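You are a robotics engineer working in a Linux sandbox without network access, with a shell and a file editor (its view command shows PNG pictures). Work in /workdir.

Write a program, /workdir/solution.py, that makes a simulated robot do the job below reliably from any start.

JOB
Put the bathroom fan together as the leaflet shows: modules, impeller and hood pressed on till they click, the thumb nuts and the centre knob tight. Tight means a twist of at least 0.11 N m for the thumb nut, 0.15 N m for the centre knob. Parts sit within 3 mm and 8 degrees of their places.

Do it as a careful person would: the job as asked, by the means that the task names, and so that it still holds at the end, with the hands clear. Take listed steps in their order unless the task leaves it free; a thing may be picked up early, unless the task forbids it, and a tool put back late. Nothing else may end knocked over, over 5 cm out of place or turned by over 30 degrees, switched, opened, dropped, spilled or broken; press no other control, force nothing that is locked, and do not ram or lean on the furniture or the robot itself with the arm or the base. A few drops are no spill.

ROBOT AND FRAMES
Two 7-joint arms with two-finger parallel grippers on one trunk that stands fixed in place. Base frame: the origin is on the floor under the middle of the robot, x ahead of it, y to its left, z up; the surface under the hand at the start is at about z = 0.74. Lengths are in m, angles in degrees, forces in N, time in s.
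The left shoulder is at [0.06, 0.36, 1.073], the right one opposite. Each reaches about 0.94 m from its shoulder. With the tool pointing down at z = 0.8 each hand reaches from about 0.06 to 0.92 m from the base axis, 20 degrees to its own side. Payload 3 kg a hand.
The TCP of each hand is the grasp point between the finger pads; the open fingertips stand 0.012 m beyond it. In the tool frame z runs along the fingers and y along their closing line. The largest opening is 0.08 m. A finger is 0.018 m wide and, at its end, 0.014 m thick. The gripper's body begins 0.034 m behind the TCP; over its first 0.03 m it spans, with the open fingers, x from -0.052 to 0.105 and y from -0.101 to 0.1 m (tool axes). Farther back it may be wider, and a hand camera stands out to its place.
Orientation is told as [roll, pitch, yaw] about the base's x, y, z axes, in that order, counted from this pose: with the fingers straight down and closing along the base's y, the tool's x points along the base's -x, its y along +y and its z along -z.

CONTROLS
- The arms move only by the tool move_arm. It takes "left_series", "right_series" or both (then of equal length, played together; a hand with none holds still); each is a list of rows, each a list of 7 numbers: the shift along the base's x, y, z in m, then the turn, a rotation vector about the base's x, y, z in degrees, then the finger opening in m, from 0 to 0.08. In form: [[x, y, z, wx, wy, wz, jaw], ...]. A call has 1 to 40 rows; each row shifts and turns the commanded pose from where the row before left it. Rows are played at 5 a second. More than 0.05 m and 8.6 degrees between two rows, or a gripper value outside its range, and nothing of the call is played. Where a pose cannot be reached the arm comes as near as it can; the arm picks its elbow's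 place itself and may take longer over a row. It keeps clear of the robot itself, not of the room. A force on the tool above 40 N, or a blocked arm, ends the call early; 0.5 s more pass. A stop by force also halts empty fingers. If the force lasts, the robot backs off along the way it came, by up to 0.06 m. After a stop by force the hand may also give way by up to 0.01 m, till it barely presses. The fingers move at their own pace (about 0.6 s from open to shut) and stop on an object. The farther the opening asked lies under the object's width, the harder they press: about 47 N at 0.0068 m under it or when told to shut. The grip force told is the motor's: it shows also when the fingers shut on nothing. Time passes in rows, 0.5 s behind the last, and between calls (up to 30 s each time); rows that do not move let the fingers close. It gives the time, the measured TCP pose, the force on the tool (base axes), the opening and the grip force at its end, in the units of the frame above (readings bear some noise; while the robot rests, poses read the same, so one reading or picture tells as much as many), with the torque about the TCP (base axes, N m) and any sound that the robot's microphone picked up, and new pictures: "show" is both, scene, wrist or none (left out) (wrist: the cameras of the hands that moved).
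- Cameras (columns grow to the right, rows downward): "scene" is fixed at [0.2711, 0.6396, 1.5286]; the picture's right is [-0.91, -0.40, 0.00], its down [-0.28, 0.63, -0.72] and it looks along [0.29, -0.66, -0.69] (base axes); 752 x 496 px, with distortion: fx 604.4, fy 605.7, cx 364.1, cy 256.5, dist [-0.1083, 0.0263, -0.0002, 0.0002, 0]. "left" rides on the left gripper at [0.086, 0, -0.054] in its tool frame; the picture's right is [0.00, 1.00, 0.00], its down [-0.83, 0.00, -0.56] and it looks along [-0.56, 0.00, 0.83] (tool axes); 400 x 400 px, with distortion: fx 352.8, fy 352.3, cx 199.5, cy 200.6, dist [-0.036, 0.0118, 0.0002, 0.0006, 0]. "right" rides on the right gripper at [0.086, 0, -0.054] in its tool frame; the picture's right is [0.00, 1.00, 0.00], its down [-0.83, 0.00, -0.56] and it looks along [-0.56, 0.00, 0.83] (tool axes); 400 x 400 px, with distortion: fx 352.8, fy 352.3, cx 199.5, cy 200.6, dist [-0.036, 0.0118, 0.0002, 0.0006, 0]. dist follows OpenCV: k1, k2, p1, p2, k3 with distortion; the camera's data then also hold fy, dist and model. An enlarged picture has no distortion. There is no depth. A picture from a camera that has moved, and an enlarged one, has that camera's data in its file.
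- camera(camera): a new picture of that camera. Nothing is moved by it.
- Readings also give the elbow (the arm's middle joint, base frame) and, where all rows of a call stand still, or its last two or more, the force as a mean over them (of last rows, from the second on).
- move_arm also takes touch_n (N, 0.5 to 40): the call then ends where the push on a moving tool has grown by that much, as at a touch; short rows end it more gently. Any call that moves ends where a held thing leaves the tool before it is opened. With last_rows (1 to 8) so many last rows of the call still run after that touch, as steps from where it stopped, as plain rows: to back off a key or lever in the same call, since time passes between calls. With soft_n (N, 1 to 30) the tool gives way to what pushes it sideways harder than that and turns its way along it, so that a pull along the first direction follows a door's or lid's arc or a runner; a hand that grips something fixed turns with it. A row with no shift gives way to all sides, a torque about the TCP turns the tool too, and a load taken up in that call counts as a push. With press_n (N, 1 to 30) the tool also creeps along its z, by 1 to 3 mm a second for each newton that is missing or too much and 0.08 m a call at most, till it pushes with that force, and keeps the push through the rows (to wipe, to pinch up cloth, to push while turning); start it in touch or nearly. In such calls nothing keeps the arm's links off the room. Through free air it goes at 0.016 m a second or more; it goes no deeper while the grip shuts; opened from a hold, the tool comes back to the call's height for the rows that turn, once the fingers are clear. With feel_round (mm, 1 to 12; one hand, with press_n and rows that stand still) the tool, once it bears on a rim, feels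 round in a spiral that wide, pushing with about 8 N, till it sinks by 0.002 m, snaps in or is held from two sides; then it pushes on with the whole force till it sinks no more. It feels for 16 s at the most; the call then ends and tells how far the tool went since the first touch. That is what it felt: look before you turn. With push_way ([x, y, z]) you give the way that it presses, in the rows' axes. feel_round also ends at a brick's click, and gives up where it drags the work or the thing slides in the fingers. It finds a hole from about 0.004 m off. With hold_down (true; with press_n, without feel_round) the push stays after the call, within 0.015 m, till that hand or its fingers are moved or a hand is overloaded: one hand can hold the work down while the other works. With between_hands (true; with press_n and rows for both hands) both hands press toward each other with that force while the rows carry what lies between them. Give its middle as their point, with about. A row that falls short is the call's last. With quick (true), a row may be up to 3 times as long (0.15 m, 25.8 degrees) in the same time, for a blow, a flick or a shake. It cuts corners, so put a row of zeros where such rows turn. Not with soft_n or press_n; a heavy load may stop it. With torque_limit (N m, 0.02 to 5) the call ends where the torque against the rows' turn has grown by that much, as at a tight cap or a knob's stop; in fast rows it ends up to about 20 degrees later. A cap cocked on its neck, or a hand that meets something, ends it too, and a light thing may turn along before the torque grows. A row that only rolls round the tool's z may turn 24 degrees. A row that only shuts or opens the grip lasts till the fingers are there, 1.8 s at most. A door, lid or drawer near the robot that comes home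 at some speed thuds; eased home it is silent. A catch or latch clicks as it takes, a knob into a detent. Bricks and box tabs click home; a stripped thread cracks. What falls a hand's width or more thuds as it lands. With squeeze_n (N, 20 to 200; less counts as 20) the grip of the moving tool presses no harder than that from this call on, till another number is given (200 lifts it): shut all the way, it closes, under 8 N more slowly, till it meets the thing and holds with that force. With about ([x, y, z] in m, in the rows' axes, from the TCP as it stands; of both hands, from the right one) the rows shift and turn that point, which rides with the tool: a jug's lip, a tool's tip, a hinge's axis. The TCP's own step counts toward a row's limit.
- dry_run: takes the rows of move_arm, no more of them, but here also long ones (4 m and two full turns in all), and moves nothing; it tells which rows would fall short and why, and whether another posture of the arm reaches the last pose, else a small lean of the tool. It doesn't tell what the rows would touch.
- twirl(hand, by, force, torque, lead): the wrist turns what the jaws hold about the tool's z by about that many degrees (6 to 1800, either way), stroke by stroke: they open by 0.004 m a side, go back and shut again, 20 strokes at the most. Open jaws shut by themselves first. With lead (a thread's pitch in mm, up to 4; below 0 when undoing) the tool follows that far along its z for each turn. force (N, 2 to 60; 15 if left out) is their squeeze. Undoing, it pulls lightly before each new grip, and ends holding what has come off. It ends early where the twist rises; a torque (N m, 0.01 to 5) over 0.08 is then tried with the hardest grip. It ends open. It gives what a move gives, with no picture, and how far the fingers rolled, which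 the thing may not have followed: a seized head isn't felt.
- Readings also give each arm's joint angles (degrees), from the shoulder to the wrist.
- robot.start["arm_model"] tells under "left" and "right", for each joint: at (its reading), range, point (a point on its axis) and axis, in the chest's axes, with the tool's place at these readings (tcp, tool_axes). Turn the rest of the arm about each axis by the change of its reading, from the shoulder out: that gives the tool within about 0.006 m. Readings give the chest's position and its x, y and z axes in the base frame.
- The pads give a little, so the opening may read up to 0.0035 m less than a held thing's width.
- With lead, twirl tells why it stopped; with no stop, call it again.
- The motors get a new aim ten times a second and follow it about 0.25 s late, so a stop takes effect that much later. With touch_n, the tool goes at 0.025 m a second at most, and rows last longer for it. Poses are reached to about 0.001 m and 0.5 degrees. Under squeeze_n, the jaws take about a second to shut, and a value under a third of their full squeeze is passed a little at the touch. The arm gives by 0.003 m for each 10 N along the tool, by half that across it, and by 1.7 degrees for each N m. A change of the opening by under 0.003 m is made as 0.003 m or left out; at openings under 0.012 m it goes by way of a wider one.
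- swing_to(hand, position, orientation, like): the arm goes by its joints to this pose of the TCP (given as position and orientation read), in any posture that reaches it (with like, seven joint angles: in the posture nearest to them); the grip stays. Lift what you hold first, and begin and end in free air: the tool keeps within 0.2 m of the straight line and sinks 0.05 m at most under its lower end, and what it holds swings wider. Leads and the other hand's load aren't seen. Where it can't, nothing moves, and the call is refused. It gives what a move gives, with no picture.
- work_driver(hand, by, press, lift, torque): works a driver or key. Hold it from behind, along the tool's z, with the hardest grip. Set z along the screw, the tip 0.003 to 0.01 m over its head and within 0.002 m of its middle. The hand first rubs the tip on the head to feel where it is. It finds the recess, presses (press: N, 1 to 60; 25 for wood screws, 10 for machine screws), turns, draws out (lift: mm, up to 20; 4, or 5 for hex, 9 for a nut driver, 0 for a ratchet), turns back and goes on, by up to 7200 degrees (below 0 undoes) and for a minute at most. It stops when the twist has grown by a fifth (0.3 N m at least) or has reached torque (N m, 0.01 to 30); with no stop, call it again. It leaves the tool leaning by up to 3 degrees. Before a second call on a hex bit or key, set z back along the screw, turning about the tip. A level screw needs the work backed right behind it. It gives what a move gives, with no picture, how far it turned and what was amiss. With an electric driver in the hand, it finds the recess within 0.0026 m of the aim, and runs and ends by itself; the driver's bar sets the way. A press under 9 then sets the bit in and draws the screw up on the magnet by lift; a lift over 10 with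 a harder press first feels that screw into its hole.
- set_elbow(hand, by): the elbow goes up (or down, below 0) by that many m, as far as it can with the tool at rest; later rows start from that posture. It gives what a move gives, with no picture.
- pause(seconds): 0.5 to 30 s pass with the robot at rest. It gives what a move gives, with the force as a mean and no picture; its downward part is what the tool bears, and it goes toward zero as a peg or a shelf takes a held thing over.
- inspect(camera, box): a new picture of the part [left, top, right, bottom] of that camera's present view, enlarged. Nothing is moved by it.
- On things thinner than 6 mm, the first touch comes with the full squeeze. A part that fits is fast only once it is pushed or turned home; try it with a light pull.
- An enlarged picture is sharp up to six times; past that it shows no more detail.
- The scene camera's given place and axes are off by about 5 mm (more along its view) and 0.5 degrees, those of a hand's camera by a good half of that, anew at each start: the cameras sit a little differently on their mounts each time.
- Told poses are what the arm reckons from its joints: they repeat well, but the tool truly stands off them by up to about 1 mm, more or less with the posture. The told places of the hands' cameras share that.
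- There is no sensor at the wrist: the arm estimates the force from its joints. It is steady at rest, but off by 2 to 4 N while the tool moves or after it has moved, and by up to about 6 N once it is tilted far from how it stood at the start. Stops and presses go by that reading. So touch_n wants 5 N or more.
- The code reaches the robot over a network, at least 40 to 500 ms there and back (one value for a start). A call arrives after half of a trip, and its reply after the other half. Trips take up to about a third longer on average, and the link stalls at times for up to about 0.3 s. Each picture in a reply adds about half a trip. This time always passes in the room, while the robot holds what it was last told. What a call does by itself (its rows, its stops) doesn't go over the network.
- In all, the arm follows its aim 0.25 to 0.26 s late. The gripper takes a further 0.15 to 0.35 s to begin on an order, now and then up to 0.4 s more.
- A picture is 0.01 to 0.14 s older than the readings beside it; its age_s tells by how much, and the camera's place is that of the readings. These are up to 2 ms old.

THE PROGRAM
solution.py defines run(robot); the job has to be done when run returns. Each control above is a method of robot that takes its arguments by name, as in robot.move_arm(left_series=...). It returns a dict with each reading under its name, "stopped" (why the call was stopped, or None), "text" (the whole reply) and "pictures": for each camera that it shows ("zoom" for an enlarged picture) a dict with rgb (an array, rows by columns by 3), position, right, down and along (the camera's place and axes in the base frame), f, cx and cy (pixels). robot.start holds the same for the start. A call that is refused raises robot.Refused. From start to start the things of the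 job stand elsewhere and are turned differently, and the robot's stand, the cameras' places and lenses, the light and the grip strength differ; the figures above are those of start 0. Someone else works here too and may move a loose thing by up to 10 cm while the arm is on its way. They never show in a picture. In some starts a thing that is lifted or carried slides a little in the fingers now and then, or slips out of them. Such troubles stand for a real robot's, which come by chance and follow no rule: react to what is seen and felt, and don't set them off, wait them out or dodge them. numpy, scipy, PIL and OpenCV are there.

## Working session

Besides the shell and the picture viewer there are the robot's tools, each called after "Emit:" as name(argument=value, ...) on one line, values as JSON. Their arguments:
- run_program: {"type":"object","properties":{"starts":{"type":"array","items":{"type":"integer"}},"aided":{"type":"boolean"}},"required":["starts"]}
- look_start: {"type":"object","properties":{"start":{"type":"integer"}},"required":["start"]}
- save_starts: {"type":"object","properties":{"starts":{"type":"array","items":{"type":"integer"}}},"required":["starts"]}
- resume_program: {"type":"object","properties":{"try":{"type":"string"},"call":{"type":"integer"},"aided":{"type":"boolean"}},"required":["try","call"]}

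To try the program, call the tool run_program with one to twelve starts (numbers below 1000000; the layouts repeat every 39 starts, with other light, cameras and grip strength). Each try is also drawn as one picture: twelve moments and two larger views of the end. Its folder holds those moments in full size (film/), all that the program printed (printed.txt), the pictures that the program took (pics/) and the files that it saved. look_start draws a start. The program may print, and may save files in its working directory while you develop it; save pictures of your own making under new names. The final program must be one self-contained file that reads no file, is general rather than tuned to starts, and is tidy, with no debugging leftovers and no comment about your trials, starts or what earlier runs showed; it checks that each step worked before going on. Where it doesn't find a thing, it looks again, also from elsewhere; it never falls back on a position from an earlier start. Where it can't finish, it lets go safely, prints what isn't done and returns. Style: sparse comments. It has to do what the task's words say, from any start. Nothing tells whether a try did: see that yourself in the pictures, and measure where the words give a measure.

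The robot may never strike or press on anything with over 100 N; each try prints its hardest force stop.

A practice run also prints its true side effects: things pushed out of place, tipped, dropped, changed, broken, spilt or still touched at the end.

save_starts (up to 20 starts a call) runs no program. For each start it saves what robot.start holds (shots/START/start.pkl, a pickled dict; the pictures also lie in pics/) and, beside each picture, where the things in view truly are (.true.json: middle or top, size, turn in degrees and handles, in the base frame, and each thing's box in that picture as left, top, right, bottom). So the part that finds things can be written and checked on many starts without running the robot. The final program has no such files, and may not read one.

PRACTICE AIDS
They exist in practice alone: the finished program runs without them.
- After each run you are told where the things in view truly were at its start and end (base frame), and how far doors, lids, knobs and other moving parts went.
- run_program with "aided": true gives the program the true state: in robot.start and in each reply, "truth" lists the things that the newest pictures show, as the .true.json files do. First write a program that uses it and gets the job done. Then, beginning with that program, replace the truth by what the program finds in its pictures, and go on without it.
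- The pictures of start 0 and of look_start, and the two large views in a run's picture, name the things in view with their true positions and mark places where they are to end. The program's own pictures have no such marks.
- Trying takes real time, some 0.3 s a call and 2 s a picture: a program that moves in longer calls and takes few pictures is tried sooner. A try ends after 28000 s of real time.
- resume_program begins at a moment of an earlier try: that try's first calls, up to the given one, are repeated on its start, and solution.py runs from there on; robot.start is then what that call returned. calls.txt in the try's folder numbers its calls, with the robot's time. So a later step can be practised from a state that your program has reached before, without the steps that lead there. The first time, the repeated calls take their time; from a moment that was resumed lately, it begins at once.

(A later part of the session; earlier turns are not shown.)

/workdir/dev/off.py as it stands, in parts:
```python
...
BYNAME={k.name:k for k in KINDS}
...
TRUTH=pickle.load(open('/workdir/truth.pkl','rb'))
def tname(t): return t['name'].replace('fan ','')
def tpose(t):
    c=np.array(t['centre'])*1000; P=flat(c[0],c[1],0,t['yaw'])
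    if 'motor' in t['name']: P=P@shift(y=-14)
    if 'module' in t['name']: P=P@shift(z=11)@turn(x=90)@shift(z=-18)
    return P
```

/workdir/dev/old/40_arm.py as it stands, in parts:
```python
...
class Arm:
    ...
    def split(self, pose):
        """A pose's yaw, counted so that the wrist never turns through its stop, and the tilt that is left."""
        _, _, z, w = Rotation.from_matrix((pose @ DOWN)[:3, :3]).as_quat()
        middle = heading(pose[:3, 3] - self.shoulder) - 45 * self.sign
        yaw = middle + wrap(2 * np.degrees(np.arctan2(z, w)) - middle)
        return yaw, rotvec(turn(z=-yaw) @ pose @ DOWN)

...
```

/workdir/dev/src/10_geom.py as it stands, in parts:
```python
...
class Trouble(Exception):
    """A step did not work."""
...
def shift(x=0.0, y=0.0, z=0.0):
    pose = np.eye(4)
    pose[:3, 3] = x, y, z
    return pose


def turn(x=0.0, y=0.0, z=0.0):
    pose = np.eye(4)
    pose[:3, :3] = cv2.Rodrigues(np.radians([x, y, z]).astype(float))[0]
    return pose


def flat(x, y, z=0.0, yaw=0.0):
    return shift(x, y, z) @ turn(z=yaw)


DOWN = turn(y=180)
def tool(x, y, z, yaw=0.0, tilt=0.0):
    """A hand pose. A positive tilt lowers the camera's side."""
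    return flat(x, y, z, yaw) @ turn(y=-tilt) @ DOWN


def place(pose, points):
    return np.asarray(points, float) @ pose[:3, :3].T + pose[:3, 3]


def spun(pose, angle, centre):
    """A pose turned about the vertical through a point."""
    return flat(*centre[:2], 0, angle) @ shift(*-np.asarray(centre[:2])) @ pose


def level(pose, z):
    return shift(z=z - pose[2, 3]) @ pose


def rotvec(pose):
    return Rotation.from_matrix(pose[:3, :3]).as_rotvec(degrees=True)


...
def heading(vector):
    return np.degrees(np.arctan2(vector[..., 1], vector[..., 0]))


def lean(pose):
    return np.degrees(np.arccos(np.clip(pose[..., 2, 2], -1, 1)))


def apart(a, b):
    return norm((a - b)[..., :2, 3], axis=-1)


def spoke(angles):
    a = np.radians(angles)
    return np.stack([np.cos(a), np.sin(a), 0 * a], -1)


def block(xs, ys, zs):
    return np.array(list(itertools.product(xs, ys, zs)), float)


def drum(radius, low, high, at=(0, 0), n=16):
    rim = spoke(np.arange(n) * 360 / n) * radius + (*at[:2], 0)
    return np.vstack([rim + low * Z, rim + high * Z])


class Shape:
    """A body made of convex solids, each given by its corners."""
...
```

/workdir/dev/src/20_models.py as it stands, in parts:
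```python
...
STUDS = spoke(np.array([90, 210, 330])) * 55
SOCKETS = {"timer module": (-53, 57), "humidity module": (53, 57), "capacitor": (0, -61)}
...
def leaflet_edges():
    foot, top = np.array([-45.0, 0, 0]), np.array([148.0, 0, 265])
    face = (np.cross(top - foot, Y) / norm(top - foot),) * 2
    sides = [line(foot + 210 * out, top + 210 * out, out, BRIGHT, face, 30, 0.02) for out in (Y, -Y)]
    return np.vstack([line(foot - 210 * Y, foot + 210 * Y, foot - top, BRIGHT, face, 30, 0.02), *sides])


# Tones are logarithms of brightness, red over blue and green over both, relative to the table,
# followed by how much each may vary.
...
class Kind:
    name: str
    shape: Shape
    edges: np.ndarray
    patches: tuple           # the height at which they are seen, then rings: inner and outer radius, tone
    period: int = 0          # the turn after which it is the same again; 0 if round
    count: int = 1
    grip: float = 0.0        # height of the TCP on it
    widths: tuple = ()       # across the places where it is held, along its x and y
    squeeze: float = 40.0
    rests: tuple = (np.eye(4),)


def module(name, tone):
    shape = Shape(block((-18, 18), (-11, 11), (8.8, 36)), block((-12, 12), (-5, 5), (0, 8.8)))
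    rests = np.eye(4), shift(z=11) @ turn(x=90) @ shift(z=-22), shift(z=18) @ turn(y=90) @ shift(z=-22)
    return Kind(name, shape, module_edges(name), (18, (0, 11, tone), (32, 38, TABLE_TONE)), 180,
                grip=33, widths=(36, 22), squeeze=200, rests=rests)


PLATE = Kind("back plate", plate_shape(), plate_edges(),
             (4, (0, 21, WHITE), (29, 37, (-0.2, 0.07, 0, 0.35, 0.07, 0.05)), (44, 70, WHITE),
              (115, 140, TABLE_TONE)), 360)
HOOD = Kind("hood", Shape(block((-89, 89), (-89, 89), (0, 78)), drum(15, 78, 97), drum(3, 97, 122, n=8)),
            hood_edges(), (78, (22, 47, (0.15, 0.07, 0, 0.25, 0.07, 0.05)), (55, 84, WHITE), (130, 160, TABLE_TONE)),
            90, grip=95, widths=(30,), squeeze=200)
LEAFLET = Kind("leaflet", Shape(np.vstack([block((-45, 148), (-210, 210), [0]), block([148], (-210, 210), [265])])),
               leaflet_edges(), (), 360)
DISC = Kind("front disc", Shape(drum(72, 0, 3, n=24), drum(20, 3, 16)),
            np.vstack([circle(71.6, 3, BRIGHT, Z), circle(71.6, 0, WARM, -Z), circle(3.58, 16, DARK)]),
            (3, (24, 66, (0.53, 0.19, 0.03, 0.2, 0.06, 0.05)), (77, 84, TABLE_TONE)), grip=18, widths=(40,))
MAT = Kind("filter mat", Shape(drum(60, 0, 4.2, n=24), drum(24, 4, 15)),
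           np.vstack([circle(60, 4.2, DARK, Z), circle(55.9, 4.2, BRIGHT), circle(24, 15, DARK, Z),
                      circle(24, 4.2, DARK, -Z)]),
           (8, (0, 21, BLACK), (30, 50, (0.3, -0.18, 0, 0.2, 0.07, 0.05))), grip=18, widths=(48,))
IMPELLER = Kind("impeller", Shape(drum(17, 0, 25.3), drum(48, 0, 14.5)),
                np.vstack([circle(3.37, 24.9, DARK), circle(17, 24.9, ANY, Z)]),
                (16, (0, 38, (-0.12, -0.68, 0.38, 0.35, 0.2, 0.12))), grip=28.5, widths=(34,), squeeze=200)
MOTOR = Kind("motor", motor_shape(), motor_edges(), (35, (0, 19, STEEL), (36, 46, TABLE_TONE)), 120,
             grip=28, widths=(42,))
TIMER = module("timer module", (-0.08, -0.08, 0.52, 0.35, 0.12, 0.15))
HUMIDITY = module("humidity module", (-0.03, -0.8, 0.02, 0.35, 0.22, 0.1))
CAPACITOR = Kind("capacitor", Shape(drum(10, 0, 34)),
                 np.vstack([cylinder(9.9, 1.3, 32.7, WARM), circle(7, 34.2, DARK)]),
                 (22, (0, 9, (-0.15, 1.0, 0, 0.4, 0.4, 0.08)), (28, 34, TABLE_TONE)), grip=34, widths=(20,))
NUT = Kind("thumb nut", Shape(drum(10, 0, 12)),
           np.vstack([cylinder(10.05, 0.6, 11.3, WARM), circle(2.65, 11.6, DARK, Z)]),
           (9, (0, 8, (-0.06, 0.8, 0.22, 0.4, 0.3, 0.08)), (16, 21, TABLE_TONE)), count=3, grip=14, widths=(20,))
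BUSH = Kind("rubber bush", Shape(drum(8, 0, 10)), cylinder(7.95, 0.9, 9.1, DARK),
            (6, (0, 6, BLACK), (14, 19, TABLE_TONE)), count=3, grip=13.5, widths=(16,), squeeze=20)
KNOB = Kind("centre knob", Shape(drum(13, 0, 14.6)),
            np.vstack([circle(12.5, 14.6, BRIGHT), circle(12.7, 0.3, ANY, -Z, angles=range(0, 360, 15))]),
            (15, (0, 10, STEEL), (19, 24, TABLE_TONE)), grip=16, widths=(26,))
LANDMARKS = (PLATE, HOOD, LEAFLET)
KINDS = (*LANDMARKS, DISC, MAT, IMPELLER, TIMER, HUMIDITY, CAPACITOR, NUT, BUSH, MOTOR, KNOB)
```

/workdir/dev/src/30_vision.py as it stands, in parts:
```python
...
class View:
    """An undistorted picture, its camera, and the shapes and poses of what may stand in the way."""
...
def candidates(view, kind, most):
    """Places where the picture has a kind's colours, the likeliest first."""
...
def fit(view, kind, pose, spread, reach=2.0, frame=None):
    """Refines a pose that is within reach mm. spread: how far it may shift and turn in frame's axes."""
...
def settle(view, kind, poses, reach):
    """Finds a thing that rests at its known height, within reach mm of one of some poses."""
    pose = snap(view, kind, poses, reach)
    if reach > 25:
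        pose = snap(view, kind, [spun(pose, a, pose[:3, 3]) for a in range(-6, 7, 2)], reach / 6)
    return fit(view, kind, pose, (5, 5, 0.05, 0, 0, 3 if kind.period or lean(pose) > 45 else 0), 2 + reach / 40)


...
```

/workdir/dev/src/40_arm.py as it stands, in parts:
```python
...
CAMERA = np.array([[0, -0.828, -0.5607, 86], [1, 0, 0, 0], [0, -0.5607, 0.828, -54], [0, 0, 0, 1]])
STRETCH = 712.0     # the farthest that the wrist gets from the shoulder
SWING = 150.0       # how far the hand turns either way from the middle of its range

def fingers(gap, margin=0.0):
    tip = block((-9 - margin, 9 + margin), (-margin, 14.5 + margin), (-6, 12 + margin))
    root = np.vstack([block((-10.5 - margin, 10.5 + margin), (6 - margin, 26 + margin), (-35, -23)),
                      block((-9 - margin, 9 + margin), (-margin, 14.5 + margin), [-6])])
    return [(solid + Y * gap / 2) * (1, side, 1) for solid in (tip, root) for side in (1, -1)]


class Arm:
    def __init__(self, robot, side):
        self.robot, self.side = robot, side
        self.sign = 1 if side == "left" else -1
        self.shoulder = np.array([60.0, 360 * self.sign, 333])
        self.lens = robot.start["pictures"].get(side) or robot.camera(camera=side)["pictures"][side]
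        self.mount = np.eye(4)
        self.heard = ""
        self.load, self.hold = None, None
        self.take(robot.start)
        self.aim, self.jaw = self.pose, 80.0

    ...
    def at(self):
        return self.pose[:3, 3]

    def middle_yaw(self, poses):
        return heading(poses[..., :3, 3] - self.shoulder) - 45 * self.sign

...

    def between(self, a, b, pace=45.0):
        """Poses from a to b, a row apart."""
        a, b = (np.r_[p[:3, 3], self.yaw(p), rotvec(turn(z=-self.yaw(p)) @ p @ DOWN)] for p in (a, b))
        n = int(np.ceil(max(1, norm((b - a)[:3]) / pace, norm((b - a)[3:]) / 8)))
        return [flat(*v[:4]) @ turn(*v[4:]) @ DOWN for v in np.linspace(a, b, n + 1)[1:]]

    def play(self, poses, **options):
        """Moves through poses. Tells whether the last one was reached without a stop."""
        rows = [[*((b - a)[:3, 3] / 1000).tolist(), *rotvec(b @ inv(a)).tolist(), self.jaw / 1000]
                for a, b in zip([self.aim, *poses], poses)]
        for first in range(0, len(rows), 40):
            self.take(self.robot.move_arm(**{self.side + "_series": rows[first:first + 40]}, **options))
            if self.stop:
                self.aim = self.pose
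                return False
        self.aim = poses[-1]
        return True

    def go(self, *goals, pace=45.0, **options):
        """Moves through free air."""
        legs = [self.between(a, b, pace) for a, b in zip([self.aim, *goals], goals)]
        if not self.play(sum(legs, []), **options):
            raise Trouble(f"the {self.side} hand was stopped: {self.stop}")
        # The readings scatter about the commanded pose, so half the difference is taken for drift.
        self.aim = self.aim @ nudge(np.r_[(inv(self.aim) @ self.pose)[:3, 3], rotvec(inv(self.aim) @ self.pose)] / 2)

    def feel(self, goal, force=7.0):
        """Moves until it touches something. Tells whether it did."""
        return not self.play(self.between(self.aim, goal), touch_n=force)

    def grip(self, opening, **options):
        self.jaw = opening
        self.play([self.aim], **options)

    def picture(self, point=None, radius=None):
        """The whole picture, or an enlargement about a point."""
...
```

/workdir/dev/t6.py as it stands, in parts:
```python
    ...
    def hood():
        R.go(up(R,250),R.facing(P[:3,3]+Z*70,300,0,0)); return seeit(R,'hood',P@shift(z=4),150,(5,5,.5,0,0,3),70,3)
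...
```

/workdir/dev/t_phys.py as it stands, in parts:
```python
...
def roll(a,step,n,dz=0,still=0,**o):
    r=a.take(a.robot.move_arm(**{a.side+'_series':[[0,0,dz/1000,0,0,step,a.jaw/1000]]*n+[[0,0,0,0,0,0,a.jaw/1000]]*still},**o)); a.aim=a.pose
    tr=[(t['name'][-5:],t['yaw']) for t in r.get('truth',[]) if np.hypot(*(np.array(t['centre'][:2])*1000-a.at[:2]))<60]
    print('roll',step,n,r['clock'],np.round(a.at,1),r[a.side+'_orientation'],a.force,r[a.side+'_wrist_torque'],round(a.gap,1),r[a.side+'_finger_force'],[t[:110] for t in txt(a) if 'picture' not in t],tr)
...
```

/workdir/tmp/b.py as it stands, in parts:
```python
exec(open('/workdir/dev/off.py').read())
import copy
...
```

```bash
cd /workdir; python3 - <<'E'
p='dev/src/20_models.py'; s=open(p).read()
s=s.replace('''LEAFLET = Kind("leaflet", Shape(np.vstack([block((-45, 148), (-210, 210), [0]), block([148], (-210, 210), [265])])),
               leaflet_edges(), (), 360)''','''LEAFLET = Kind("leaflet", leaflet_shape(), leaflet_edges(), (), 360)''')
s=s.replace('''# Tones are log''','''def leaflet_shape():
    slope = np.linspace((-45, 0), (148, 265), 7)
    return Shape(*(np.vstack([block([x], (-210, 210), (0, z)) for x, z in pair]) for pair in zip(slope, slope[1:])))


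# Tones are log''')
s=s.replace("widths: tuple = ()       # across the places where it is held, along its x and y","widths: tuple = ()       # where it is held, along its x, y and z")
s=s.replace("widths=(36, 22)","widths=(36, 22, 36)").replace("widths=(30,)","widths=(30, 30)").replace("widths=(40,)","widths=(40, 40)").replace("widths=(48,)","widths=(48, 48)").replace("widths=(34,)","widths=(34, 34)").replace("widths=(42,)","widths=(42, 42)")
s=s.replace("grip=34, widths=(20,)","grip=34, widths=(20, 20, 34)").replace("grip=14, widths=(20,)","grip=14, widths=(20, 20, 12)").replace("widths=(16,)","widths=(16, 16, 10)").replace("widths=(26,)","widths=(26, 26)")
open(p,'w').write(s)
p='dev/src/10_geom.py'; s=open(p).read()
s=s.replace('''def drum(''','''def lattice(xs, ys, zs, step):
    """Points all over the surface of a block."""
    points = block(*(np.linspace(a, b, int(np.ceil((b - a) / step)) + 1) for a, b in (xs, ys, zs)))
    return points[np.any((points == points.min(0)) | (points == points.max(0)), 1)]


def drum(''')
s=s.replace('''def apart(a, b):
    return norm((a - b)[..., :2, 3], axis=-1)
''','''def apart(a, b):
    return norm((a - b)[..., :2], axis=-1)


def excess(value, limit):
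    return np.maximum(value - limit, 0)
''')
s=s.replace('''    return np.asarray(points, float) @ pose[:3, :3].T + pose[:3, 3]
''','''    return np.asarray(points, float) @ pose[:3, :3].T + pose[:3, 3]


def place_all(poses, points):
    return points @ poses[:, :3, :3].transpose(0, 2, 1) + poses[:, None, :3, 3]
''')
open(p,'w').write(s)
p='dev/src/40_arm.py'; s=open(p).read()
s=s.replace('''def fingers(gap, margin=0.0):
    tip = block((-9 - margin, 9 + margin), (-margin, 14.5 + margin), (-6, 12 + margin))
    root = np.vstack([block((-10.5 - margin, 10.5 + margin), (6 - margin, 26 + margin), (-35, -23)),
                      block((-9 - margin, 9 + margin), (-margin, 14.5 + margin), [-6])])
    return [(solid + Y * gap / 2) * (1, side, 1) for solid in (tip, root) for side in (1, -1)]
''','''FINGER = lattice((-9.5, 9.5), (-1, 16), (-10, 12), 4.5), lattice((-12, 12), (3, 27), (-35, -10), 8)
BODY = np.vstack([lattice((-22, 22), (-104, 104), (-50, -35), 10), lattice((-32, 32), (-104, 104), (-105, -50), 12),
                  lattice((-54, -30), (-45, 45), (-82, -46), 10), lattice((-45, 45), (-45, 45), (-200, -105), 18),
                  place(CAMERA, lattice((-24, 24), (-13, 13), (-26, 0), 9))])


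def fingers(gap):
    return [(solid + Y * gap / 2) * (1, side, 1) for solid in FINGER for side in (1, -1)]
''').replace("range\n\n\nFINGER","range\nFINGER")
s=s.replace('''        rows = [[*((b - a)[:3, 3] / 1000).tolist(), *rotvec(b @ inv(a)).tolist(), self.jaw / 1000]
                for a, b in zip([self.aim, *poses], poses)]''','''        rows = [np.r_[(b - a)[:3, 3] / 1000, rotvec(b @ inv(a)), self.jaw / 1000].round(7).tolist()
                for a, b in zip([self.aim, *poses], poses)]''')
s=s.replace('''    def between(self''','''    def drawn_in(self, pose):
        """The pose, or one nearer to the shoulder if it is out of reach."""
        return shift(*spoke(heading(self.shoulder - pose[:3, 3])) * 1.15 * excess(self.stretch(pose), STRETCH)) @ pose

    def between(self''')
open(p,'w').write(s)
E
cat > dev/src/50_plan.py <<'E'

# ---------------------------------------------------------------- where the hands can go

@dataclass(eq=False)
class Thing:
    kind: Kind
    pose: np.ndarray
    mounted: bool = False

    @property
    def middle(self):
        return place(self.pose, self.kind.shape.middle * Z)

    @property
    def corners(self):
        return place(self.pose, self.kind.shape.corners)

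    @property
    def outline(self):
        ring = cv2.convexHull(self.corners[:, :2].astype(np.float32))[:, 0]
        sides = zip(ring, np.roll(ring, 1, 0))
        return np.vstack([np.linspace(a, b, int(norm(b - a) / 12) + 1, endpoint=False) for a, b in sides])


CELL, CORNER, CELLS = 2.0, np.array([100, -900]), np.array([600, 900])


def cells(points):
    return np.clip((points[..., :2] - CORNER) / CELL + 0.5, 0, CELLS - 1).astype(np.int32)


def read(chart, points):
    index = cells(points)
    return chart[index[..., 1], index[..., 0]]


def chart(solids):
    """A map of the table with the height of the highest solid at each place."""
    heights = np.zeros(CELLS[::-1], np.float32)
    for solid in sorted(solids, key=lambda solid: solid[:, 2].max()):
        cv2.fillConvexPoly(heights, cv2.convexHull(cells(solid)), float(solid[:, 2].max()))
    return heights


def distances(marked):
    return cv2.distanceTransform((~marked).astype(np.uint8), cv2.DIST_L2, 5) * CELL


class Relief:
    """The heights of some things, also widened by margins."""

    def __init__(self, things):
        self.heights = chart([place(thing.pose, solid) for thing in things for solid in thing.kind.shape.solids])
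        disc = cv2.getStructuringElement(cv2.MORPH_ELLIPSE, (7, 7))
        self.wide = {margin: cv2.dilate(self.heights, disc, iterations=margin // 6) for margin in (0, 6, 12, 60)}

    def clearance(self, points, margin):
        return (points[..., 2] - read(self.wide[margin], points)).min(-1)

    def under_forearm(self, arm, poses):
        wrist = arm.wrist(poses)
        return self.clearance(wrist[:, None] + (arm.shoulder - wrist)[:, None] * [[0], [0.1], [0.2]], 60) - 55

    def costs(self, arm, poses, opening):
        """How awkward some hand poses are; infinite for those that are out of reach or in something."""
        stretch, swing = arm.stretch(poses), np.abs(arm.yaw(poses) - arm.middle_yaw(poses))
        across = -arm.sign * poses[:, 1, 3]
        cost = (lean(poses @ DOWN) / 7) ** 2 + excess(stretch, 670) / 2 + swing / 60 + excess(across, 60) / 10
        cost[(stretch > STRETCH) | (swing > SWING) | (across > 240)] = np.inf
        left = np.isfinite(cost)
        tips, body = (place_all(poses[left], points) for points in (np.vstack(fingers(opening)), BODY))
        outer = place_all(poses[left], np.vstack(fingers(opening + 12)))
        hit = (self.clearance(tips, 0) < 0.5) | (self.clearance(body, 6) < 4) | (self.under_forearm(arm, poses[left]) < 0)
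        cost[left] += np.where(hit, np.inf, 12 * (self.clearance(outer, 6) < 0.5) + 12 * (self.clearance(body, 12) < 9))
        return cost

    def lift(self, arm, poses):
        """By how much some poses have to rise for the hand and its load to pass over everything."""
        points = [BODY, *fingers(max(arm.jaw, arm.gap))]
        if arm.load:
            corners = arm.load.kind.shape.corners
            points.append(place(arm.hold, lattice(*zip(corners.min(0), corners.max(0)), 14)))
        return 14 - min(self.clearance(place_all(poses, np.vstack(points)), 12).min(),
                        self.under_forearm(arm, poses).min())


def tilted(point, yaws, tilts=range(-50, 36, 5)):
    """Hand poses whose fingertips reach down to a point."""
    return np.array([tool(*point[:2], point[2] + spoke(abs(tilt)) @ (12, 9, 0), yaw, tilt)
                     for yaw in yaws for tilt in tilts])


def grasps(thing):
    """Groups of hand poses that hold a thing, each with the width between the fingers."""
    kind, pose = thing.kind, thing.pose
    upright = lean(pose) < 45
    if upright and kind.widths[0] == kind.widths[1]:
        return [(tilted(place(pose, Z * (kind.grip - 12)), range(0, 360, 10)), kind.widths[0])]
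    groups = []
    for k, width in enumerate(kind.widths):
        if abs(pose[2, k]) < 0.3:
            point = place(pose, Z * (kind.grip - 12))
            if not upright:
                point = place(pose, Z * kind.widths[2] * (0.5 if k == 2 else 0.85))
                point[2] = max(point[2] - 8, thing.corners[:, 2].min() + 1.5)
            groups.append((tilted(point, heading(pose[:3, k]) + np.array([90, -90])), width))
    return groups


def turns(pose, kind, period=None):
    """A pose in each of the turns that make no difference."""
    return np.array([spun(pose, a, pose[:3, 3]) for a in range(0, 360, period or kind.period or 15)])
E
cat > dev/src/60_bench.py <<'E'

# ---------------------------------------------------------------- finding, picking and carrying

Plan = namedtuple("Plan", "cost thing arm grasp width goal")
VANTAGES = ((520, 320), (520, -320), (660, 60), (660, -60), (430, 150), (430, -150), (690, 450), (690, -450))


class Bench:
    """The two arms and what is known of the things on the table."""

    def __init__(self, robot):
        self.arms = Arm(robot, "left"), Arm(robot, "right")
        self.arm = None
        self.things = []
        self.shunned = []
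        self.inland = None

    def all_of(self, kind):
        return [thing for thing in self.things if thing.kind is kind]

    def others(self, but):
        return [thing for thing in self.things if thing is not but]

    def arm_for(self, point):
        return min(self.arms, key=lambda arm: apart(arm.shoulder, point))

    def use(self, arm):
        if self.arm not in (arm, None):
            self.park()
        self.arm = arm

    def park(self):
        self.travel(tool(430, 450 * self.arm.sign, 380))

    def travel(self, goal):
        """Goes up as far as needed, across, and down."""
        arm = self.arm
        path = np.array([arm.aim, *arm.between(arm.aim, goal, 14)])
        relief = Relief(self.others(arm.load))
        height = relief.lift(arm, np.array([arm.drawn_in(level(pose, 150)) for pose in path])) + 150
        path = [arm.drawn_in(level(pose, max(pose[2, 3], height))) for pose in path]
        rise = arm.between(arm.aim, path[0], 30)
        self.follow(*rise, *rise[-1:], *path[3:-1:3], path[-1], path[-1], *arm.between(path[-1], goal, 25))

    def follow(self, *poses, **options):
        try:
            self.arm.go(*poses, **options)
        except Trouble:
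            self.shunned.append(poses[-1])
            raise

    def rise(self, by=60):
        self.arm.go(self.arm.drawn_in(shift(z=by) @ self.arm.aim), pace=30)

    # -------- looking

    def look(self, point=None, radius=None, but=None):
        arm = self.arm
        blockers = [(thing.kind.shape, thing.pose) for thing in self.others(but)]
        return View(arm.picture(point, radius), arm.mount, [*blockers, (Shape(*fingers(arm.gap)), arm.pose)])

    def look_at(self, thing, margin):
        return self.look(thing.middle, thing.kind.shape.radius + margin, thing)

    def viewpoints(self, point, distance, tilts):
        """Free hand poses that have a point in the middle of the picture, the handiest first."""
        poses = [tool(0, 0, 0, yaw, tilt) for yaw in range(0, 360, 15) for tilt in tilts]
        poses = np.array([shift(*(point - place(pose @ CAMERA, Z * distance))) @ pose for pose in poses])
        cost = Relief(self.others(self.arm.load)).costs(self.arm, shift(z=-20) @ poses, 80)
        cost[self.arm.stretch(poses) > STRETCH - 10] = np.inf
        return poses[np.argsort(cost)[:np.isfinite(cost).sum()]]

    def overlook(self, point, distance):
        poses = self.viewpoints(point, distance, (-15, 0, 15))
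        if not len(poses):
            raise Trouble("there is no place to look from")
        self.travel(poses[0])

    def see(self, thing, reach=8):
        """Measures a resting thing anew. Tells whether it is still there."""
        angles = range(-6, 7, 3) if thing.kind.period or lean(thing.pose) > 45 else [0]
        poses = [spun(thing.pose, a, thing.middle) for a in angles]
        found = settle(self.look_at(thing, reach + 4), thing.kind, poses, reach)
        if found.support < 0.4 or found.seen < 12:
            return False
        thing.pose = found.pose
        return True

    def identify(self, kind, spot, reach=22):
        """The thing of a kind that lies about a spot, if there is one."""
        view = self.look(spot + kind.shape.middle * Z, kind.shape.radius + reach)
        fits = []
        for rest in kind.rests:
            period = kind.period if lean(rest) < 45 else 360
            for sector in np.array_split(np.arange(0, period or 1, 7.5), 4 if period == 360 else 1):
                fits.append(settle(view, kind, [flat(*spot, a) @ rest for a in sector], reach))
        best = max(fits, key=lambda found: found.support * found.seen / (found.seen + 10))
        return Thing(kind, best.pose) if best.support > 0.5 and best.seen > 0.08 * len(kind.edges) else None

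    def missing(self, kinds):
        return [kind for kind in kinds if len(self.all_of(kind)) < kind.count]

    def scan(self, kinds):
        view = self.look()
        for kind in self.missing(kinds):
            if kind is LEAFLET:
                self.find_leaflet(view)
                continue
            for spot in candidates(view, kind, kind.count + 1):
                thing = self.missing([kind]) and self.identify(kind, spot)
                if thing and not read(Relief(self.things).heights, thing.middle):
                    self.things.append(thing)
                    view.blockers.append((kind.shape, thing.pose))

    def find_leaflet(self, view):
        for plate in self.all_of(PLATE):
            if abs(self.arm.at[1]) < 100:
                found = settle(view, LEAFLET, [flat(*plate.middle[:2] + (290, 0), 0, a) for a in range(-24, 25, 6)], 170)
                if found.support > 0.55:
                    self.things.append(Thing(LEAFLET, found.pose))

    def gather(self, kinds):
        """Looks from one place after another till all things of some kinds are found."""
        for yaw, height in ((0, 430), (-45, 380), (45, 380)):
            for x, y in sorted(VANTAGES, key=lambda at: at[1] * self.arm.sign < 0):
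                if self.missing(kinds):
                    self.use(self.arm_for(np.array([x, y, 0])))
                    self.travel(self.arm.drawn_in(tool(x, y, height, yaw, -14)))
                    self.scan(kinds)
        if self.missing(kinds):
            raise Trouble("cannot find the " + ", ".join(kind.name for kind in self.missing(kinds)))

    def seek(self, thing):
        """Finds a thing that is no longer where it was."""
        self.things.remove(thing)
        self.overlook(thing.middle * (1, 1, 0), 380)
        self.scan([thing.kind])
        self.gather([thing.kind])

    def calibrate(self, plate):
        arm = self.arm
        poses = self.viewpoints(plate.middle, 270, (0, 12))
        yaws, views = arm.yaw(poses) - arm.yaw(poses[0]), []
        for wanted in np.linspace(max(yaws.min(), -90), min(yaws.max(), 90), 4):
            self.travel(poses[np.argmin(np.abs(yaws - wanted) + np.arange(len(poses)) / 2)])
            views.append(self.look_at(plate, 0))
        mount, pose, miss = calibrate(views, PLATE, plate.pose, arm.mount)
        if miss > 0.6:
            raise Trouble(f"the {arm.side} camera's views do not agree")
        arm.mount, plate.pose = mount, pose

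    def survey(self):
        for arm in self.arms[::-1]:
            self.use(arm)
        self.gather(LANDMARKS)
        for arm in sorted(self.arms, key=lambda arm: arm is not self.arm):
            self.use(arm)
            self.calibrate(self.all_of(PLATE)[0])
        self.gather(KINDS)
        self.inland = distances(chart([np.vstack([thing.corners for thing in self.things])]) == 0)

    # -------- planning

    def dislike(self, poses):
        """An extra cost for hand poses like those that have failed."""
        cost = np.zeros(len(poses))
        for bad in self.shunned:
            cost += 40 * ((apart(poses[:, :3, 3], bad[:3, 3]) < 25) & (norm(poses[:, :3, :3] - bad[:3, :3], axis=(1, 2)) < 0.6))
        return cost

    def plan(self, thing, goals, extra=0.0, most_tilt=60):
        """The handiest way to take a thing to one of some poses, or None."""
        before, after, best = Relief(self.things), Relief(self.others(thing)), None
        for arm, (poses, width) in itertools.product(self.arms, grasps(thing)):
            picks = before.costs(arm, poses, width + 12) + self.dislike(poses) + 3 * (arm is not self.arm)
            for k in np.argsort(picks):
                if picks[k] >= (best.cost if best else np.inf):
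                    break
                ends = goals @ inv(thing.pose) @ poses[k]
                if lean(ends[0] @ DOWN) > most_tilt:
                    continue
                cost = picks[k] + after.costs(arm, ends, width + 8) + self.dislike(ends) + extra
                cost += np.abs(arm.yaw(ends) - arm.yaw(poses[k])) / 90
                if cost.min() < (best.cost if best else np.inf):
                    best = Plan(cost.min(), thing, arm, poses[k], width, goals[cost.argmin()])
        return best

    def open_places(self, thing, rest, towards, avoid=()):
        """Poses on free parts of the table, where the arm that works at a point reaches well, and their costs."""
        spots = block(range(300, 900, 10), range(-600, 600, 10), [0])
        radius = apart(thing.corners, thing.middle).max()
        room = read(distances((Relief(self.others(thing)).heights > 0) | (chart(avoid) > 0)), spots) - radius
        cost = excess(70, room) + apart(spots, thing.middle) / 20
        cost += excess(apart(spots, self.arm_for(towards).shoulder), 680) / 2
        cost[(room < 12) | (read(self.inland, spots) < radius)] = np.inf
        goals, costs = [], []
        while len(goals) < 8 * 24 and np.isfinite(cost.min()):
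            spot = spots[cost.argmin()]
            goals += [flat(*spot, a) @ rest for a in range(0, 360, 15)]
            costs += [cost.min()] * 24
            cost[apart(spots, spot) < 70] = np.inf
        if not goals:
            raise Trouble(f"there is no room to put the {thing.kind.name} down")
        return np.array(goals), np.array(costs)

    # -------- handling

    def take_hold(self, plan):
        """Grips a thing. Gives False if it turns out to lie otherwise than was planned for."""
        thing, kind, planned = plan.thing, plan.thing.kind, plan.thing.pose
        self.use(plan.arm)
        arm = self.arm
        arm.jaw = plan.width + 12
        self.travel(shift(z=55) @ plan.grasp)
        if not self.see(thing):
            self.seek(thing)
            return False
        grasp = thing.pose @ inv(planned) @ plan.grasp
        if apart(grasp[:3, 3], plan.grasp[:3, 3]) > 5:
            return False
        self.follow(shift(z=55) @ grasp, grasp, touch_n=12)
        arm.grip(0, squeeze_n=kind.squeeze)
        if not -5 < arm.gap - plan.width < 2:
            raise Trouble(f"the fingers did not close on the {kind.name}")
        view = self.look_at(thing, 6)
        found = fit(view, kind, thing.pose, (2, 2, 0.05, 0, 0, 2 if kind.period else 0), 3.0)
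        if found.support < 0.3 or apart(found.pose[:3, 3], thing.pose[:3, 3]) > 4:
            raise Trouble(f"the {kind.name} is not between the fingers as it should be")
        thing.pose = found.pose
        arm.load, arm.hold, arm.width = thing, inv(arm.pose) @ thing.pose, plan.width
        arm.bias = inv(self.fit_load(view).pose) @ thing.pose
        return True

    def fit_load(self, view):
        """The held thing's pose, allowing for the ways in which it can slide between the pads."""
        arm, thing = self.arm, self.arm.load
        frame = flat(*arm.at, heading(arm.pose[:3, 1]) - 90)
        return fit(view, thing.kind, thing.pose, (2, 0.3, 2, 0.2, 2, 2 if thing.kind.period else 0), 4.0, frame)

    def see_load(self):
        arm, thing = self.arm, self.arm.load
        found = self.fit_load(self.look_at(thing, 8))
        if found.support < 0.3 or arm.gap < arm.width - 6:
            raise Trouble(f"the {thing.kind.name} has slipped")
        thing.pose = found.pose @ arm.bias
        arm.hold = inv(arm.pose) @ thing.pose

    def let_go(self):
        arm = self.arm
        arm.play([arm.pose])
        arm.load = None
        arm.grip(arm.width + 8)
        self.rise()

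    def put_down(self, goal):
        arm, thing = self.arm, self.arm.load
        self.travel(shift(z=20) @ goal @ inv(arm.hold))
        self.see_load()
        arm.feel(shift(z=-4) @ goal @ inv(arm.hold), 5)
        if arm.gap < arm.width - 6 or thing.pose[2, 3] > goal[2, 3] + 8:
            raise Trouble(f"the {thing.kind.name} did not come down on the table")
        self.let_go()
        thing.pose = goal
        if not self.see(thing):
            self.seek(thing)

    def ferry(self, thing, towards, avoid=()):
        """Takes a thing to a better place, standing it up on the way if that can be done."""
        lying = spun(shift(*-thing.middle * (1, 1, 0)) @ thing.pose, 0, Z)
        plan = self.plan(thing, *self.open_places(thing, np.eye(4), towards, avoid)) \
            or self.plan(thing, *self.open_places(thing, lying, towards, avoid))
        if not plan:
            raise Trouble(f"the {thing.kind.name} cannot be reached")
        if self.take_hold(plan):
            self.put_down(plan.goal)
E
cat > dev/src/70_job.py <<'E'

# ---------------------------------------------------------------- the job

@dataclass(eq=False)
class Seat:
    """Where a part goes on the back plate. The heights are those of its underside."""
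    kind: Kind
    at: tuple
    entry: float            # where it may first touch
    home: float
    play: float = 3.0       # how far above home it rests once it has gone in
    clicks: bool = False
    twist: float = 0.0      # N m to turn it home with
    part: Thing = None
    done: bool = False


def leaflet_order():
    middle = (0, 0)
    return [*(Seat(BUSH, stud[:2], 37, 10) for stud in STUDS),
            Seat(MOTOR, middle, 27, 9.2),
            *(Seat(NUT, stud[:2], 37, 23, 7.5, twist=0.2) for stud in STUDS),
            Seat(HUMIDITY, SOCKETS[HUMIDITY.name], 14, 5, 7.5, True),
            Seat(TIMER, SOCKETS[TIMER.name], 14, 5, 7.5, True),
            Seat(CAPACITOR, SOCKETS[CAPACITOR.name], 16, 4),
            Seat(IMPELLER, middle, 67, 48, 6, True),
            Seat(HOOD, middle, 20, 4, 6, True),
            Seat(MAT, middle, 126, 82),
            Seat(DISC, middle, 126, 101, 6),
            Seat(KNOB, middle, 126, 114, 9, twist=0.25)]


class Job(Bench):
    def __init__(self, robot):
        super().__init__(robot)
        self.seats = leaflet_order()

    @property
    def plate(self):
        return self.all_of(PLATE)[0]

    def goal(self, seat):
        return self.plate.pose @ shift(*seat.at, seat.home)

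    # -------- the back plate

    def move_fan(self, change):
        for thing in self.things:
            if thing.mounted or thing.kind is PLATE:
                thing.pose = change @ thing.pose

    def locate(self):
        """Measures where the fan stands, by its hood once that is on. Tells whether it has stayed put."""
        outside = next((hood for hood in self.all_of(HOOD) if hood.mounted), self.plate)
        before = outside.pose
        stayed = self.see(outside, 6)
        if not stayed:
            self.overlook(outside.middle, 400)
            poses = [spun(before, a, outside.middle) for a in range(-42, 43, 6)]
            found = settle(self.look_at(outside, 110), outside.kind, poses, 115)
            if found.support < 0.4:
                raise Trouble("cannot find the fan")
            outside.pose = found.pose
        change, outside.pose = level(outside.pose, before[2, 3]) @ inv(before), before
        self.move_fan(change)
        return stayed

    def work_spot(self):
        """The best shift of the plate for reaching it and turning the nuts, and what lies in its way."""
        pose, steps = self.plate.pose, block(range(-300, 301, 10), range(-250, 251, 10), [0])
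        loose = [thing for thing in self.others(self.plate) if not thing.mounted]
        studs, middles = place(pose, STUDS) + steps[:, None], pose[:3, 3] + steps
        sockets = place(pose, [(*at, 0) for at in SOCKETS.values()]) + steps[:, None]
        left, right = (arm.shoulder for arm in self.arms)
        cost = norm(steps, axis=1) / 10 + 20 * steps.any(1) + 2 * excess(62, read(self.inland, middles))
        cost += 4 * excess(np.minimum(apart(studs, left), apart(studs, right)).max(1), 755)
        cost += excess(apart(sockets, left).max(1), 780) + excess(apart(middles, right), 760)
        cost += 20 * excess(120, read(distances(Relief(loose).heights > 65), studs).min(1))
        track, crossed = steps[:, None, None, :2] * np.linspace(0, 1, 12)[:, None, None], []
        for thing in loose:
            gaps = np.abs((thing.outline - pose[:2, 3] - track) @ pose[:2, :2]).max(-1).min(-1) - 91
            crossed.append(gaps.min(1) < np.minimum(10, gaps[:, 0] - 1))
            cost += crossed[-1] * (np.inf if thing.kind in LANDMARKS else 35)
        best = cost.argmin()
        return steps[best], [thing for thing, hit in zip(loose, crossed) if hit[best]]

    def plan_slide(self, step):
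        """The handiest pinch on the plate's rim for sliding it."""
        pose, fan = self.plate.pose, Relief(self.things)
        rest = Relief([thing for thing in self.others(self.plate) if not thing.mounted])
        sides = [pose @ turn(z=a) for a in range(0, 360, 90)]
        poses = np.vstack([tilted(place(side, (83.2, along, 8)), heading(side[:3, 0]) + np.array([90, -90]), (-20, 0, 20))
                           for side in sides for along in range(-60, 61, 15)])
        plans = []
        for arm in self.arms:
            cost = fan.costs(arm, poses, 16) + self.dislike(poses)
            cost += np.max([rest.costs(arm, shift(*step * part) @ poses, 3) for part in np.linspace(0, 1, 8)], 0)
            plans.append(Plan(cost.min(), self.plate, arm, poses[cost.argmin()], 3, shift(*step)))
        return min(plans, key=lambda plan: plan.cost)

    def slide(self, step):
        plan, planned = self.plan_slide(step), self.plate.pose
        if np.isinf(plan.cost):
            raise Trouble("the back plate cannot be slid")
        self.use(plan.arm)
        arm = self.arm
        arm.jaw, arm.width = 16, 8
        self.travel(shift(z=70) @ plan.grasp)
        if self.locate():
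            grasp = self.plate.pose @ inv(planned) @ plan.grasp
            self.follow(shift(z=70) @ grasp, grasp, touch_n=12)
            arm.grip(0, squeeze_n=200)
            start = arm.pose
            arm.play(arm.between(arm.aim, plan.goal @ arm.aim, 12))
            self.move_fan(shift(*(arm.at - start[:3, 3])[:2]))
            self.let_go()
            self.locate()

    def make_room(self):
        for _ in range(12):
            step, in_the_way = self.work_spot()
            if in_the_way:
                corners = self.plate.corners
                self.ferry(in_the_way[0], self.plate.middle + step, [np.vstack([corners, corners + step])])
            elif step.any():
                self.slide(step)
            else:
                return

    # -------- putting parts on

    def press(self, force, rest):
        """Pushes down in steps, giving way sideways, till it pushes with a force or something clicks."""
        arm = self.arm
        for _ in range(10):
            push = arm.force - rest
            if push[2] > force - 2 or arm.heard:
                return
            down = 0.3 * min(10, force - push[2])
            step = push * (0.12, 0.12, 0) - down * (Z + 0.25 * spoke(heading(arm.at - arm.shoulder)))
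            if not arm.play([shift(*step) @ arm.aim]):
                return

    def fetch(self, seat):
        """Picks up a part for a seat. Gives the turn in which it is to go on."""
        for _ in range(8):
            self.gather([seat.kind])
            goal, loose = self.goal(seat), [thing for thing in self.all_of(seat.kind) if not thing.mounted]
            plans = [plan for thing in loose if (plan := self.plan(thing, turns(goal, seat.kind), most_tilt=26))]
            if not plans:
                self.ferry(min(loose, key=lambda thing: apart(thing.middle, goal[:3, 3])), goal[:3, 3])
                continue
            plan = min(plans, key=lambda plan: plan.cost)
            if seat.kind.shape.radius > 45:
                self.use(plan.arm)
                self.overlook(goal[:3, 3], 260)
                if not self.locate():
                    continue
            if self.take_hold(plan):
                return inv(goal) @ plan.goal
        raise Trouble(f"cannot get hold of the {seat.kind.name}")

    def insert(self, seat, spin):
        arm, thing = self.arm, self.arm.load

        def hand(offset, z):
            return shift(*offset[:2], z - seat.home) @ self.goal(seat) @ spin @ inv(arm.hold)

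        for offset in (0 * X, 0 * X, *2 * spoke(np.arange(0, 360, 60))):
            self.travel(hand(offset, seat.entry + 30))
            while seat.kind.shape.radius <= 45 and not self.locate():
                self.travel(hand(offset, seat.entry + 30))
            self.see_load()
            self.follow(hand(offset, seat.entry + 25))
            rest, arm.heard = arm.force, ""
            arm.feel(hand(offset, seat.home - 4))
            if arm.gap < arm.width - 6:
                raise Trouble(f"the {thing.kind.name} has slipped")
            if thing.pose[2, 3] < seat.home + seat.play:
                break
        else:
            raise Trouble(f"the {thing.kind.name} does not go on")
        self.press(46 if seat.clicks else 10, rest)
        if seat.clicks and not arm.heard:
            raise Trouble(f"the {thing.kind.name} has not clicked")
        self.let_go()
        thing.pose = level(self.goal(seat) @ spin, max(thing.pose[2, 3], seat.home))

    def check(self, thing, seat):
        """Measures a part on its seat."""
        self.locate()
        found = fit(self.look_at(thing, 6), thing.kind, thing.pose, (0.7, 0.7, 2, 0.3, 0.3, 1), 3.0)
        error = found.pose[:3, 3] - self.goal(seat)[:3, 3]
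        if found.support < 0.3 or norm(error[:2]) > 3 or error[2] > (2.5 if seat.clicks else seat.play):
            raise Trouble(f"the {thing.kind.name} does not sit as it should")
        thing.pose = found.pose

    def install(self, seat):
        if not all(other.done for other in self.seats if other.kind is NUT):
            self.make_room()
        if not seat.part:
            spin = self.fetch(seat)
            thing = self.arm.load
            self.insert(seat, spin)
            thing.mounted = True
            try:
                self.check(thing, seat)
            except Trouble:
                thing.mounted = False
                raise
            seat.part = thing
        if seat.twist:
            self.screw(seat)
        seat.done = True

    # -------- screwing

    def stroke(self, seat, angle, pace):
        """Grips a nut or knob, presses on it and turns it. Gives the angle turned and whether it resisted."""
        arm, thing = self.arm, seat.part
        grasp = tool(*self.goal(seat)[:2, 3], thing.pose[2, 3] + thing.kind.grip + 3)
        start = arm.middle_yaw(grasp) + angle / 2
        arm.roll(start - arm.yaw(arm.aim), 24)
        self.follow(spun(grasp, start, grasp[:3, 3]), pace=15)
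        rest, arm.heard = arm.force, ""
        arm.grip(0, squeeze_n=200)
        if not -5 < arm.gap - arm.width < 2:
            raise Trouble(f"the fingers did not close on the {thing.kind.name}")
        self.press(14, rest)
        resisted = not arm.roll(-angle, pace, torque_limit=seat.twist)
        turned = start - arm.yaw(arm.pose)
        arm.play([arm.pose])
        arm.grip(arm.width + 6)
        thing.pose = level(thing.pose, max(seat.home, thing.pose[2, 3] - 0.8 * turned / 360))
        return turned, resisted

    def screw(self, seat):
        thing = seat.part
        self.use(self.arm_for(thing.middle))
        arm = self.arm
        arm.width = thing.kind.widths[0]
        arm.jaw = arm.width + 6
        above = tool(*thing.middle[:2], thing.pose[2, 3] + 75)
        self.travel(spun(above, arm.middle_yaw(above), thing.middle))
        self.locate()
        total, proofs = 0, 0
        while proofs < 3:
            if total > 4000:
                raise Trouble(f"the {thing.kind.name} does not get tight")
            turned, resisted = self.stroke(seat, *((24, 4) if proofs else (288, 24 if total < 1500 else 12)))
            total, proofs = total + turned, proofs + 1 if resisted else 0
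        self.rise()
        self.check(thing, seat)

    # -------- when something has gone wrong

    def recover(self):
        arm, thing = self.arm, self.arm.load
        if thing and arm.gap > arm.width - 6:
            self.rise(40)
            goals, costs = self.open_places(thing, np.eye(4), self.plate.middle)
            costs += Relief(self.others(thing)).costs(arm, goals @ inv(arm.hold), arm.width + 8)
            self.put_down(goals[costs.argmin()])
            return
        arm.load = None
        arm.grip(min(80, max(arm.jaw, arm.gap + 8)))
        self.rise()
        if thing:
            self.seek(thing)

    def assemble(self):
        self.survey()
        for seat in self.seats:
            for attempt in range(6):
                try:
                    if attempt:
                        self.recover()
                    self.install(seat)
                    break
                except Trouble as trouble:
                    print(trouble)
            else:
                raise Trouble("giving up")


def run(robot):
    job = Job(robot)
    try:
        job.assemble()
    except Trouble as trouble:
        print(trouble)
    job.park()
    print("not done:", [seat.kind.name for seat in job.seats if not seat.done])
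E
python3 - <<'E'
p='/workdir/dev/src/40_arm.py'; s=open(p).read()
s=s.replace('''    def grip(self''','''    def roll(self, angle, pace, **options):
        """Turns the upright hand about its own axis."""
        steps = np.linspace(0, angle, int(abs(angle) / pace + 0.999) + 1)[1:]
        return not len(steps) or self.play([self.aim @ turn(z=-step) for step in steps], **options)

    def grip(self''')
s=s.replace("        self.load, self.hold = None, None\n","        self.load, self.hold, self.bias, self.width = None, None, None, 0.0\n")
open(p,'w').write(s)
E
cat > tmp/plan.py <<'E'
exec(open('/workdir/dev/off.py').read())
from multiprocessing import Pool
class R:
    start=pickle.load(open('/workdir/shots/0/start.pkl','rb'))
def one(s):
    log=[]; t0=time.time()
    class J(Job):
        def travel(self,g): pass
        def overlook(self,*a): pass
        def locate(self): return True
        def gather(self,k): pass
        def take_hold(self,p):
            self.use(p.arm); self.arm.load=p.thing; self.arm.hold=inv(p.grasp)@p.thing.pose; self.last=p; return True
        def d(self,p): return f"{p.thing.kind.name.split()[-1][:3] if 'mod' not in p.thing.kind.name else p.thing.kind.name[:3]}{p.arm.side[0].upper()}{lean(p.grasp@DOWN):.0f}/{p.cost:.0f}"
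        def put_down(self,g): self.arm.load.pose=g; self.arm.load=None; log.append('['+self.d(self.last)+']')
        def slide(self,st):
            p=self.plan_slide(st); log.append(f'SLIDE{st[:2].astype(int)}{p.cost:.0f}'); self.move_fan(shift(*st))
        def insert(self,seat,spin):
            self.arm.load.pose=self.goal(seat)@spin; self.arm.load=None
            if self.last.cost>25: log.append(self.d(self.last))
        def check(self,*a): pass
        def screw(self,s): pass
    j=J(R); j.arm=j.arms[0]
    j.things=[Thing(BYNAME[tname(t)],tpose(t)) for t in TRUTH[s] if 'leaf' not in t['name']]
    if s==13: j.things.append(Thing(MOTOR,flat(600,400)))
    P=j.plate.pose
    j.things.append(Thing(LEAFLET,flat(P[0,3]+300,P[1,3])))
    if any((read(Relief([j.things[-1]]).wide[6],t.outline)>0).any() for t in j.things[:-1]): j.things[-1].pose=shift(60)@j.things[-1].pose
    j.inland=distances(chart([np.vstack([t.corners for t in j.things])])==0)
    for seat in j.seats:
        try: j.install(seat)
        except Exception as e: log.append('FAIL '+seat.kind.name+' '+repr(e)); seat.done=True
    return f"{s} {time.time()-t0:.0f}s "+' '.join(log)
for l in Pool(os.cpu_count()).map(one,[int(a) for a in sys.argv[1:]] or range(39)): print(l)
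E
nproc; OMP_NUM_THREADS=1 python3 tmp/plan.py
```

```text
2
Still running in the background as job /tmp/bash_jobs.1000/f27a62e68b01 (pid 4145)./workdir/dev/src/70_job.py:83: RuntimeWarning: invalid value encountered in multiply
  cost += crossed[-1] * (np.inf if thing.kind in LANDMARKS else 35)
/workdir/dev/src/70_job.py:83: RuntimeWarning: invalid value encountered in multiply
  cost += crossed[-1] * (np.inf if thing.kind in LANDMARKS else 35)
```

```bash
cd /workdir; kill -- -$(cat /tmp/bash_jobs.1000/f27a62e68b01/pid); sed -i 's/cost += crossed\[-1\] \* (np.inf if thing.kind in LANDMARKS else 35)/cost += crossed[-1] * (1e4 if thing.kind in LANDMARKS else 35)/' dev/src/70_job.py; sed 's/^for l in Pool.*/import cProfile; cProfile.run("print(one(int(sys.argv[1])))",sort="cumtime")/' tmp/plan.py > tmp/prof.py; OMP_NUM_THREADS=1 timeout 300 python3 tmp/prof.py 0 | head -36 | cut -c1-150
```

```text
0 15s SLIDE[-30  20]1 SLIDE[-20  20]1 [humR30/124] [timL30/118]
         1094294 function calls (1094274 primitive calls) in 15.128 seconds

   Ordered by: cumulative time

   ncalls  tottime  percall  cumtime  percall filename:lineno(function)
        1    0.000    0.000   15.128   15.128 {built-in method builtins.exec}
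        1    0.001    0.001   15.128   15.128 <string>:1(<module>)
        1    0.000    0.000   15.127   15.127 prof.py:5(one)
       15    0.001    0.000   14.860    0.991 70_job.py:198(install)
        7    0.000    0.000    8.275    1.182 70_job.py:119(make_room)
        9    2.302    0.256    7.675    0.853 70_job.py:68(work_spot)
       15    0.002    0.000    6.583    0.439 70_job.py:144(fetch)
       25    0.056    0.002    6.518    0.261 60_bench.py:171(plan)
     2480    0.123    0.000    5.750    0.002 50_plan.py:64(costs)
    35321    5.242    0.000    5.242    0.000 {method 'reduce' of 'numpy.ufunc' objects}
     5819    0.003    0.000    4.648    0.001 {method 'max' of 'numpy.ndarray' objects}
     5819    0.002    0.000    4.645    0.001 _methods.py:41(_amax)
    12400    0.202    0.000    4.240    0.000 50_plan.py:57(clearance)
    12438    0.969    0.000    3.980    0.000 50_plan.py:32(read)
    15278    1.838    0.000    3.037    0.000 50_plan.py:28(cells)
    20434    0.020    0.000    1.140    0.000 fromnumeric.py:2241(clip)
    20496    0.010    0.000    1.121    0.000 fromnumeric.py:51(_wrapfunc)
    20434    0.008    0.000    1.106    0.000 {method 'clip' of 'numpy.ndarray' objects}
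    20434    1.098    0.000    1.098    0.000 _methods.py:98(_clip)
       81    0.003    0.000    1.092    0.013 50_plan.py:52(__init__)
      324    1.011    0.003    1.011    0.003 {dilate}
     7440    0.991    0.000    0.994    0.000 10_geom.py:54(place_all)
     7440    0.015    0.000    0.819    0.000 50_plan.py:71(<genexpr>)
        2    0.000    0.000    0.599    0.300 prof.py:16(slide)
        2    0.002    0.001    0.599    0.299 70_job.py:87(plan_slide)
    15137    0.008    0.000    0.583    0.000 {method 'min' of 'numpy.ndarray' objects}
    15137    0.005    0.000    0.575    0.000 _methods.py:45(_amin)
      103    0.041    0.000    0.453    0.004 50_plan.py:87(tilted)
       25    0.001    0.000    0.441    0.018 50_plan.py:93(grasps)
    13185    0.031    0.000    0.312    0.000 10_geom.py:45(tool)Traceback (most recent call last):
  File "/workdir/tmp/prof.py", line 34, in <module>
    import cProfile; cProfile.run("print(one(int(sys.argv[1])))",sort="cumtime")
                     ~~~~~~~~~~~~^^^^^^^^^^^^^^^^^^^^^^^^^^^^^^^^^^^^^^^^^^^^^^^
    return _pyprofile._Utils(Profile).run(statement, filename, sort)
           ~~~~~~~~~~~~~~~~~~~~~~~~~~~~~~^^^^^^^^^^^^^^^^^^^^^^^^^^^
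    self._show(prof, filename, sort)
    ~~~~~~~~~~^^^^^^^^^^^^^^^^^^^^^^
    prof.print_stats(sort)
    ~~~~~~~~~~~~~~~~^^^^^^
    pstats.Stats(self).strip_dirs().sort_stats(*sort).print_stats()
    ~~~~~~~~~~~~~~~~~~~~~~~~~~~~~~~~~~~~~~~~~~~~~~~~~~~~~~~~~~~~~^^
    self.print_line(func)
    ~~~~~~~~~~~~~~~^^^^^^
    print(f8(ct), end=' ', file=self.stream)
    ~~~~~^^^^^^^^^^^^^^^^^^^^^^^^^^^^^^^^^^^
BrokenPipeError: [Errno 32] Broken pipe
```

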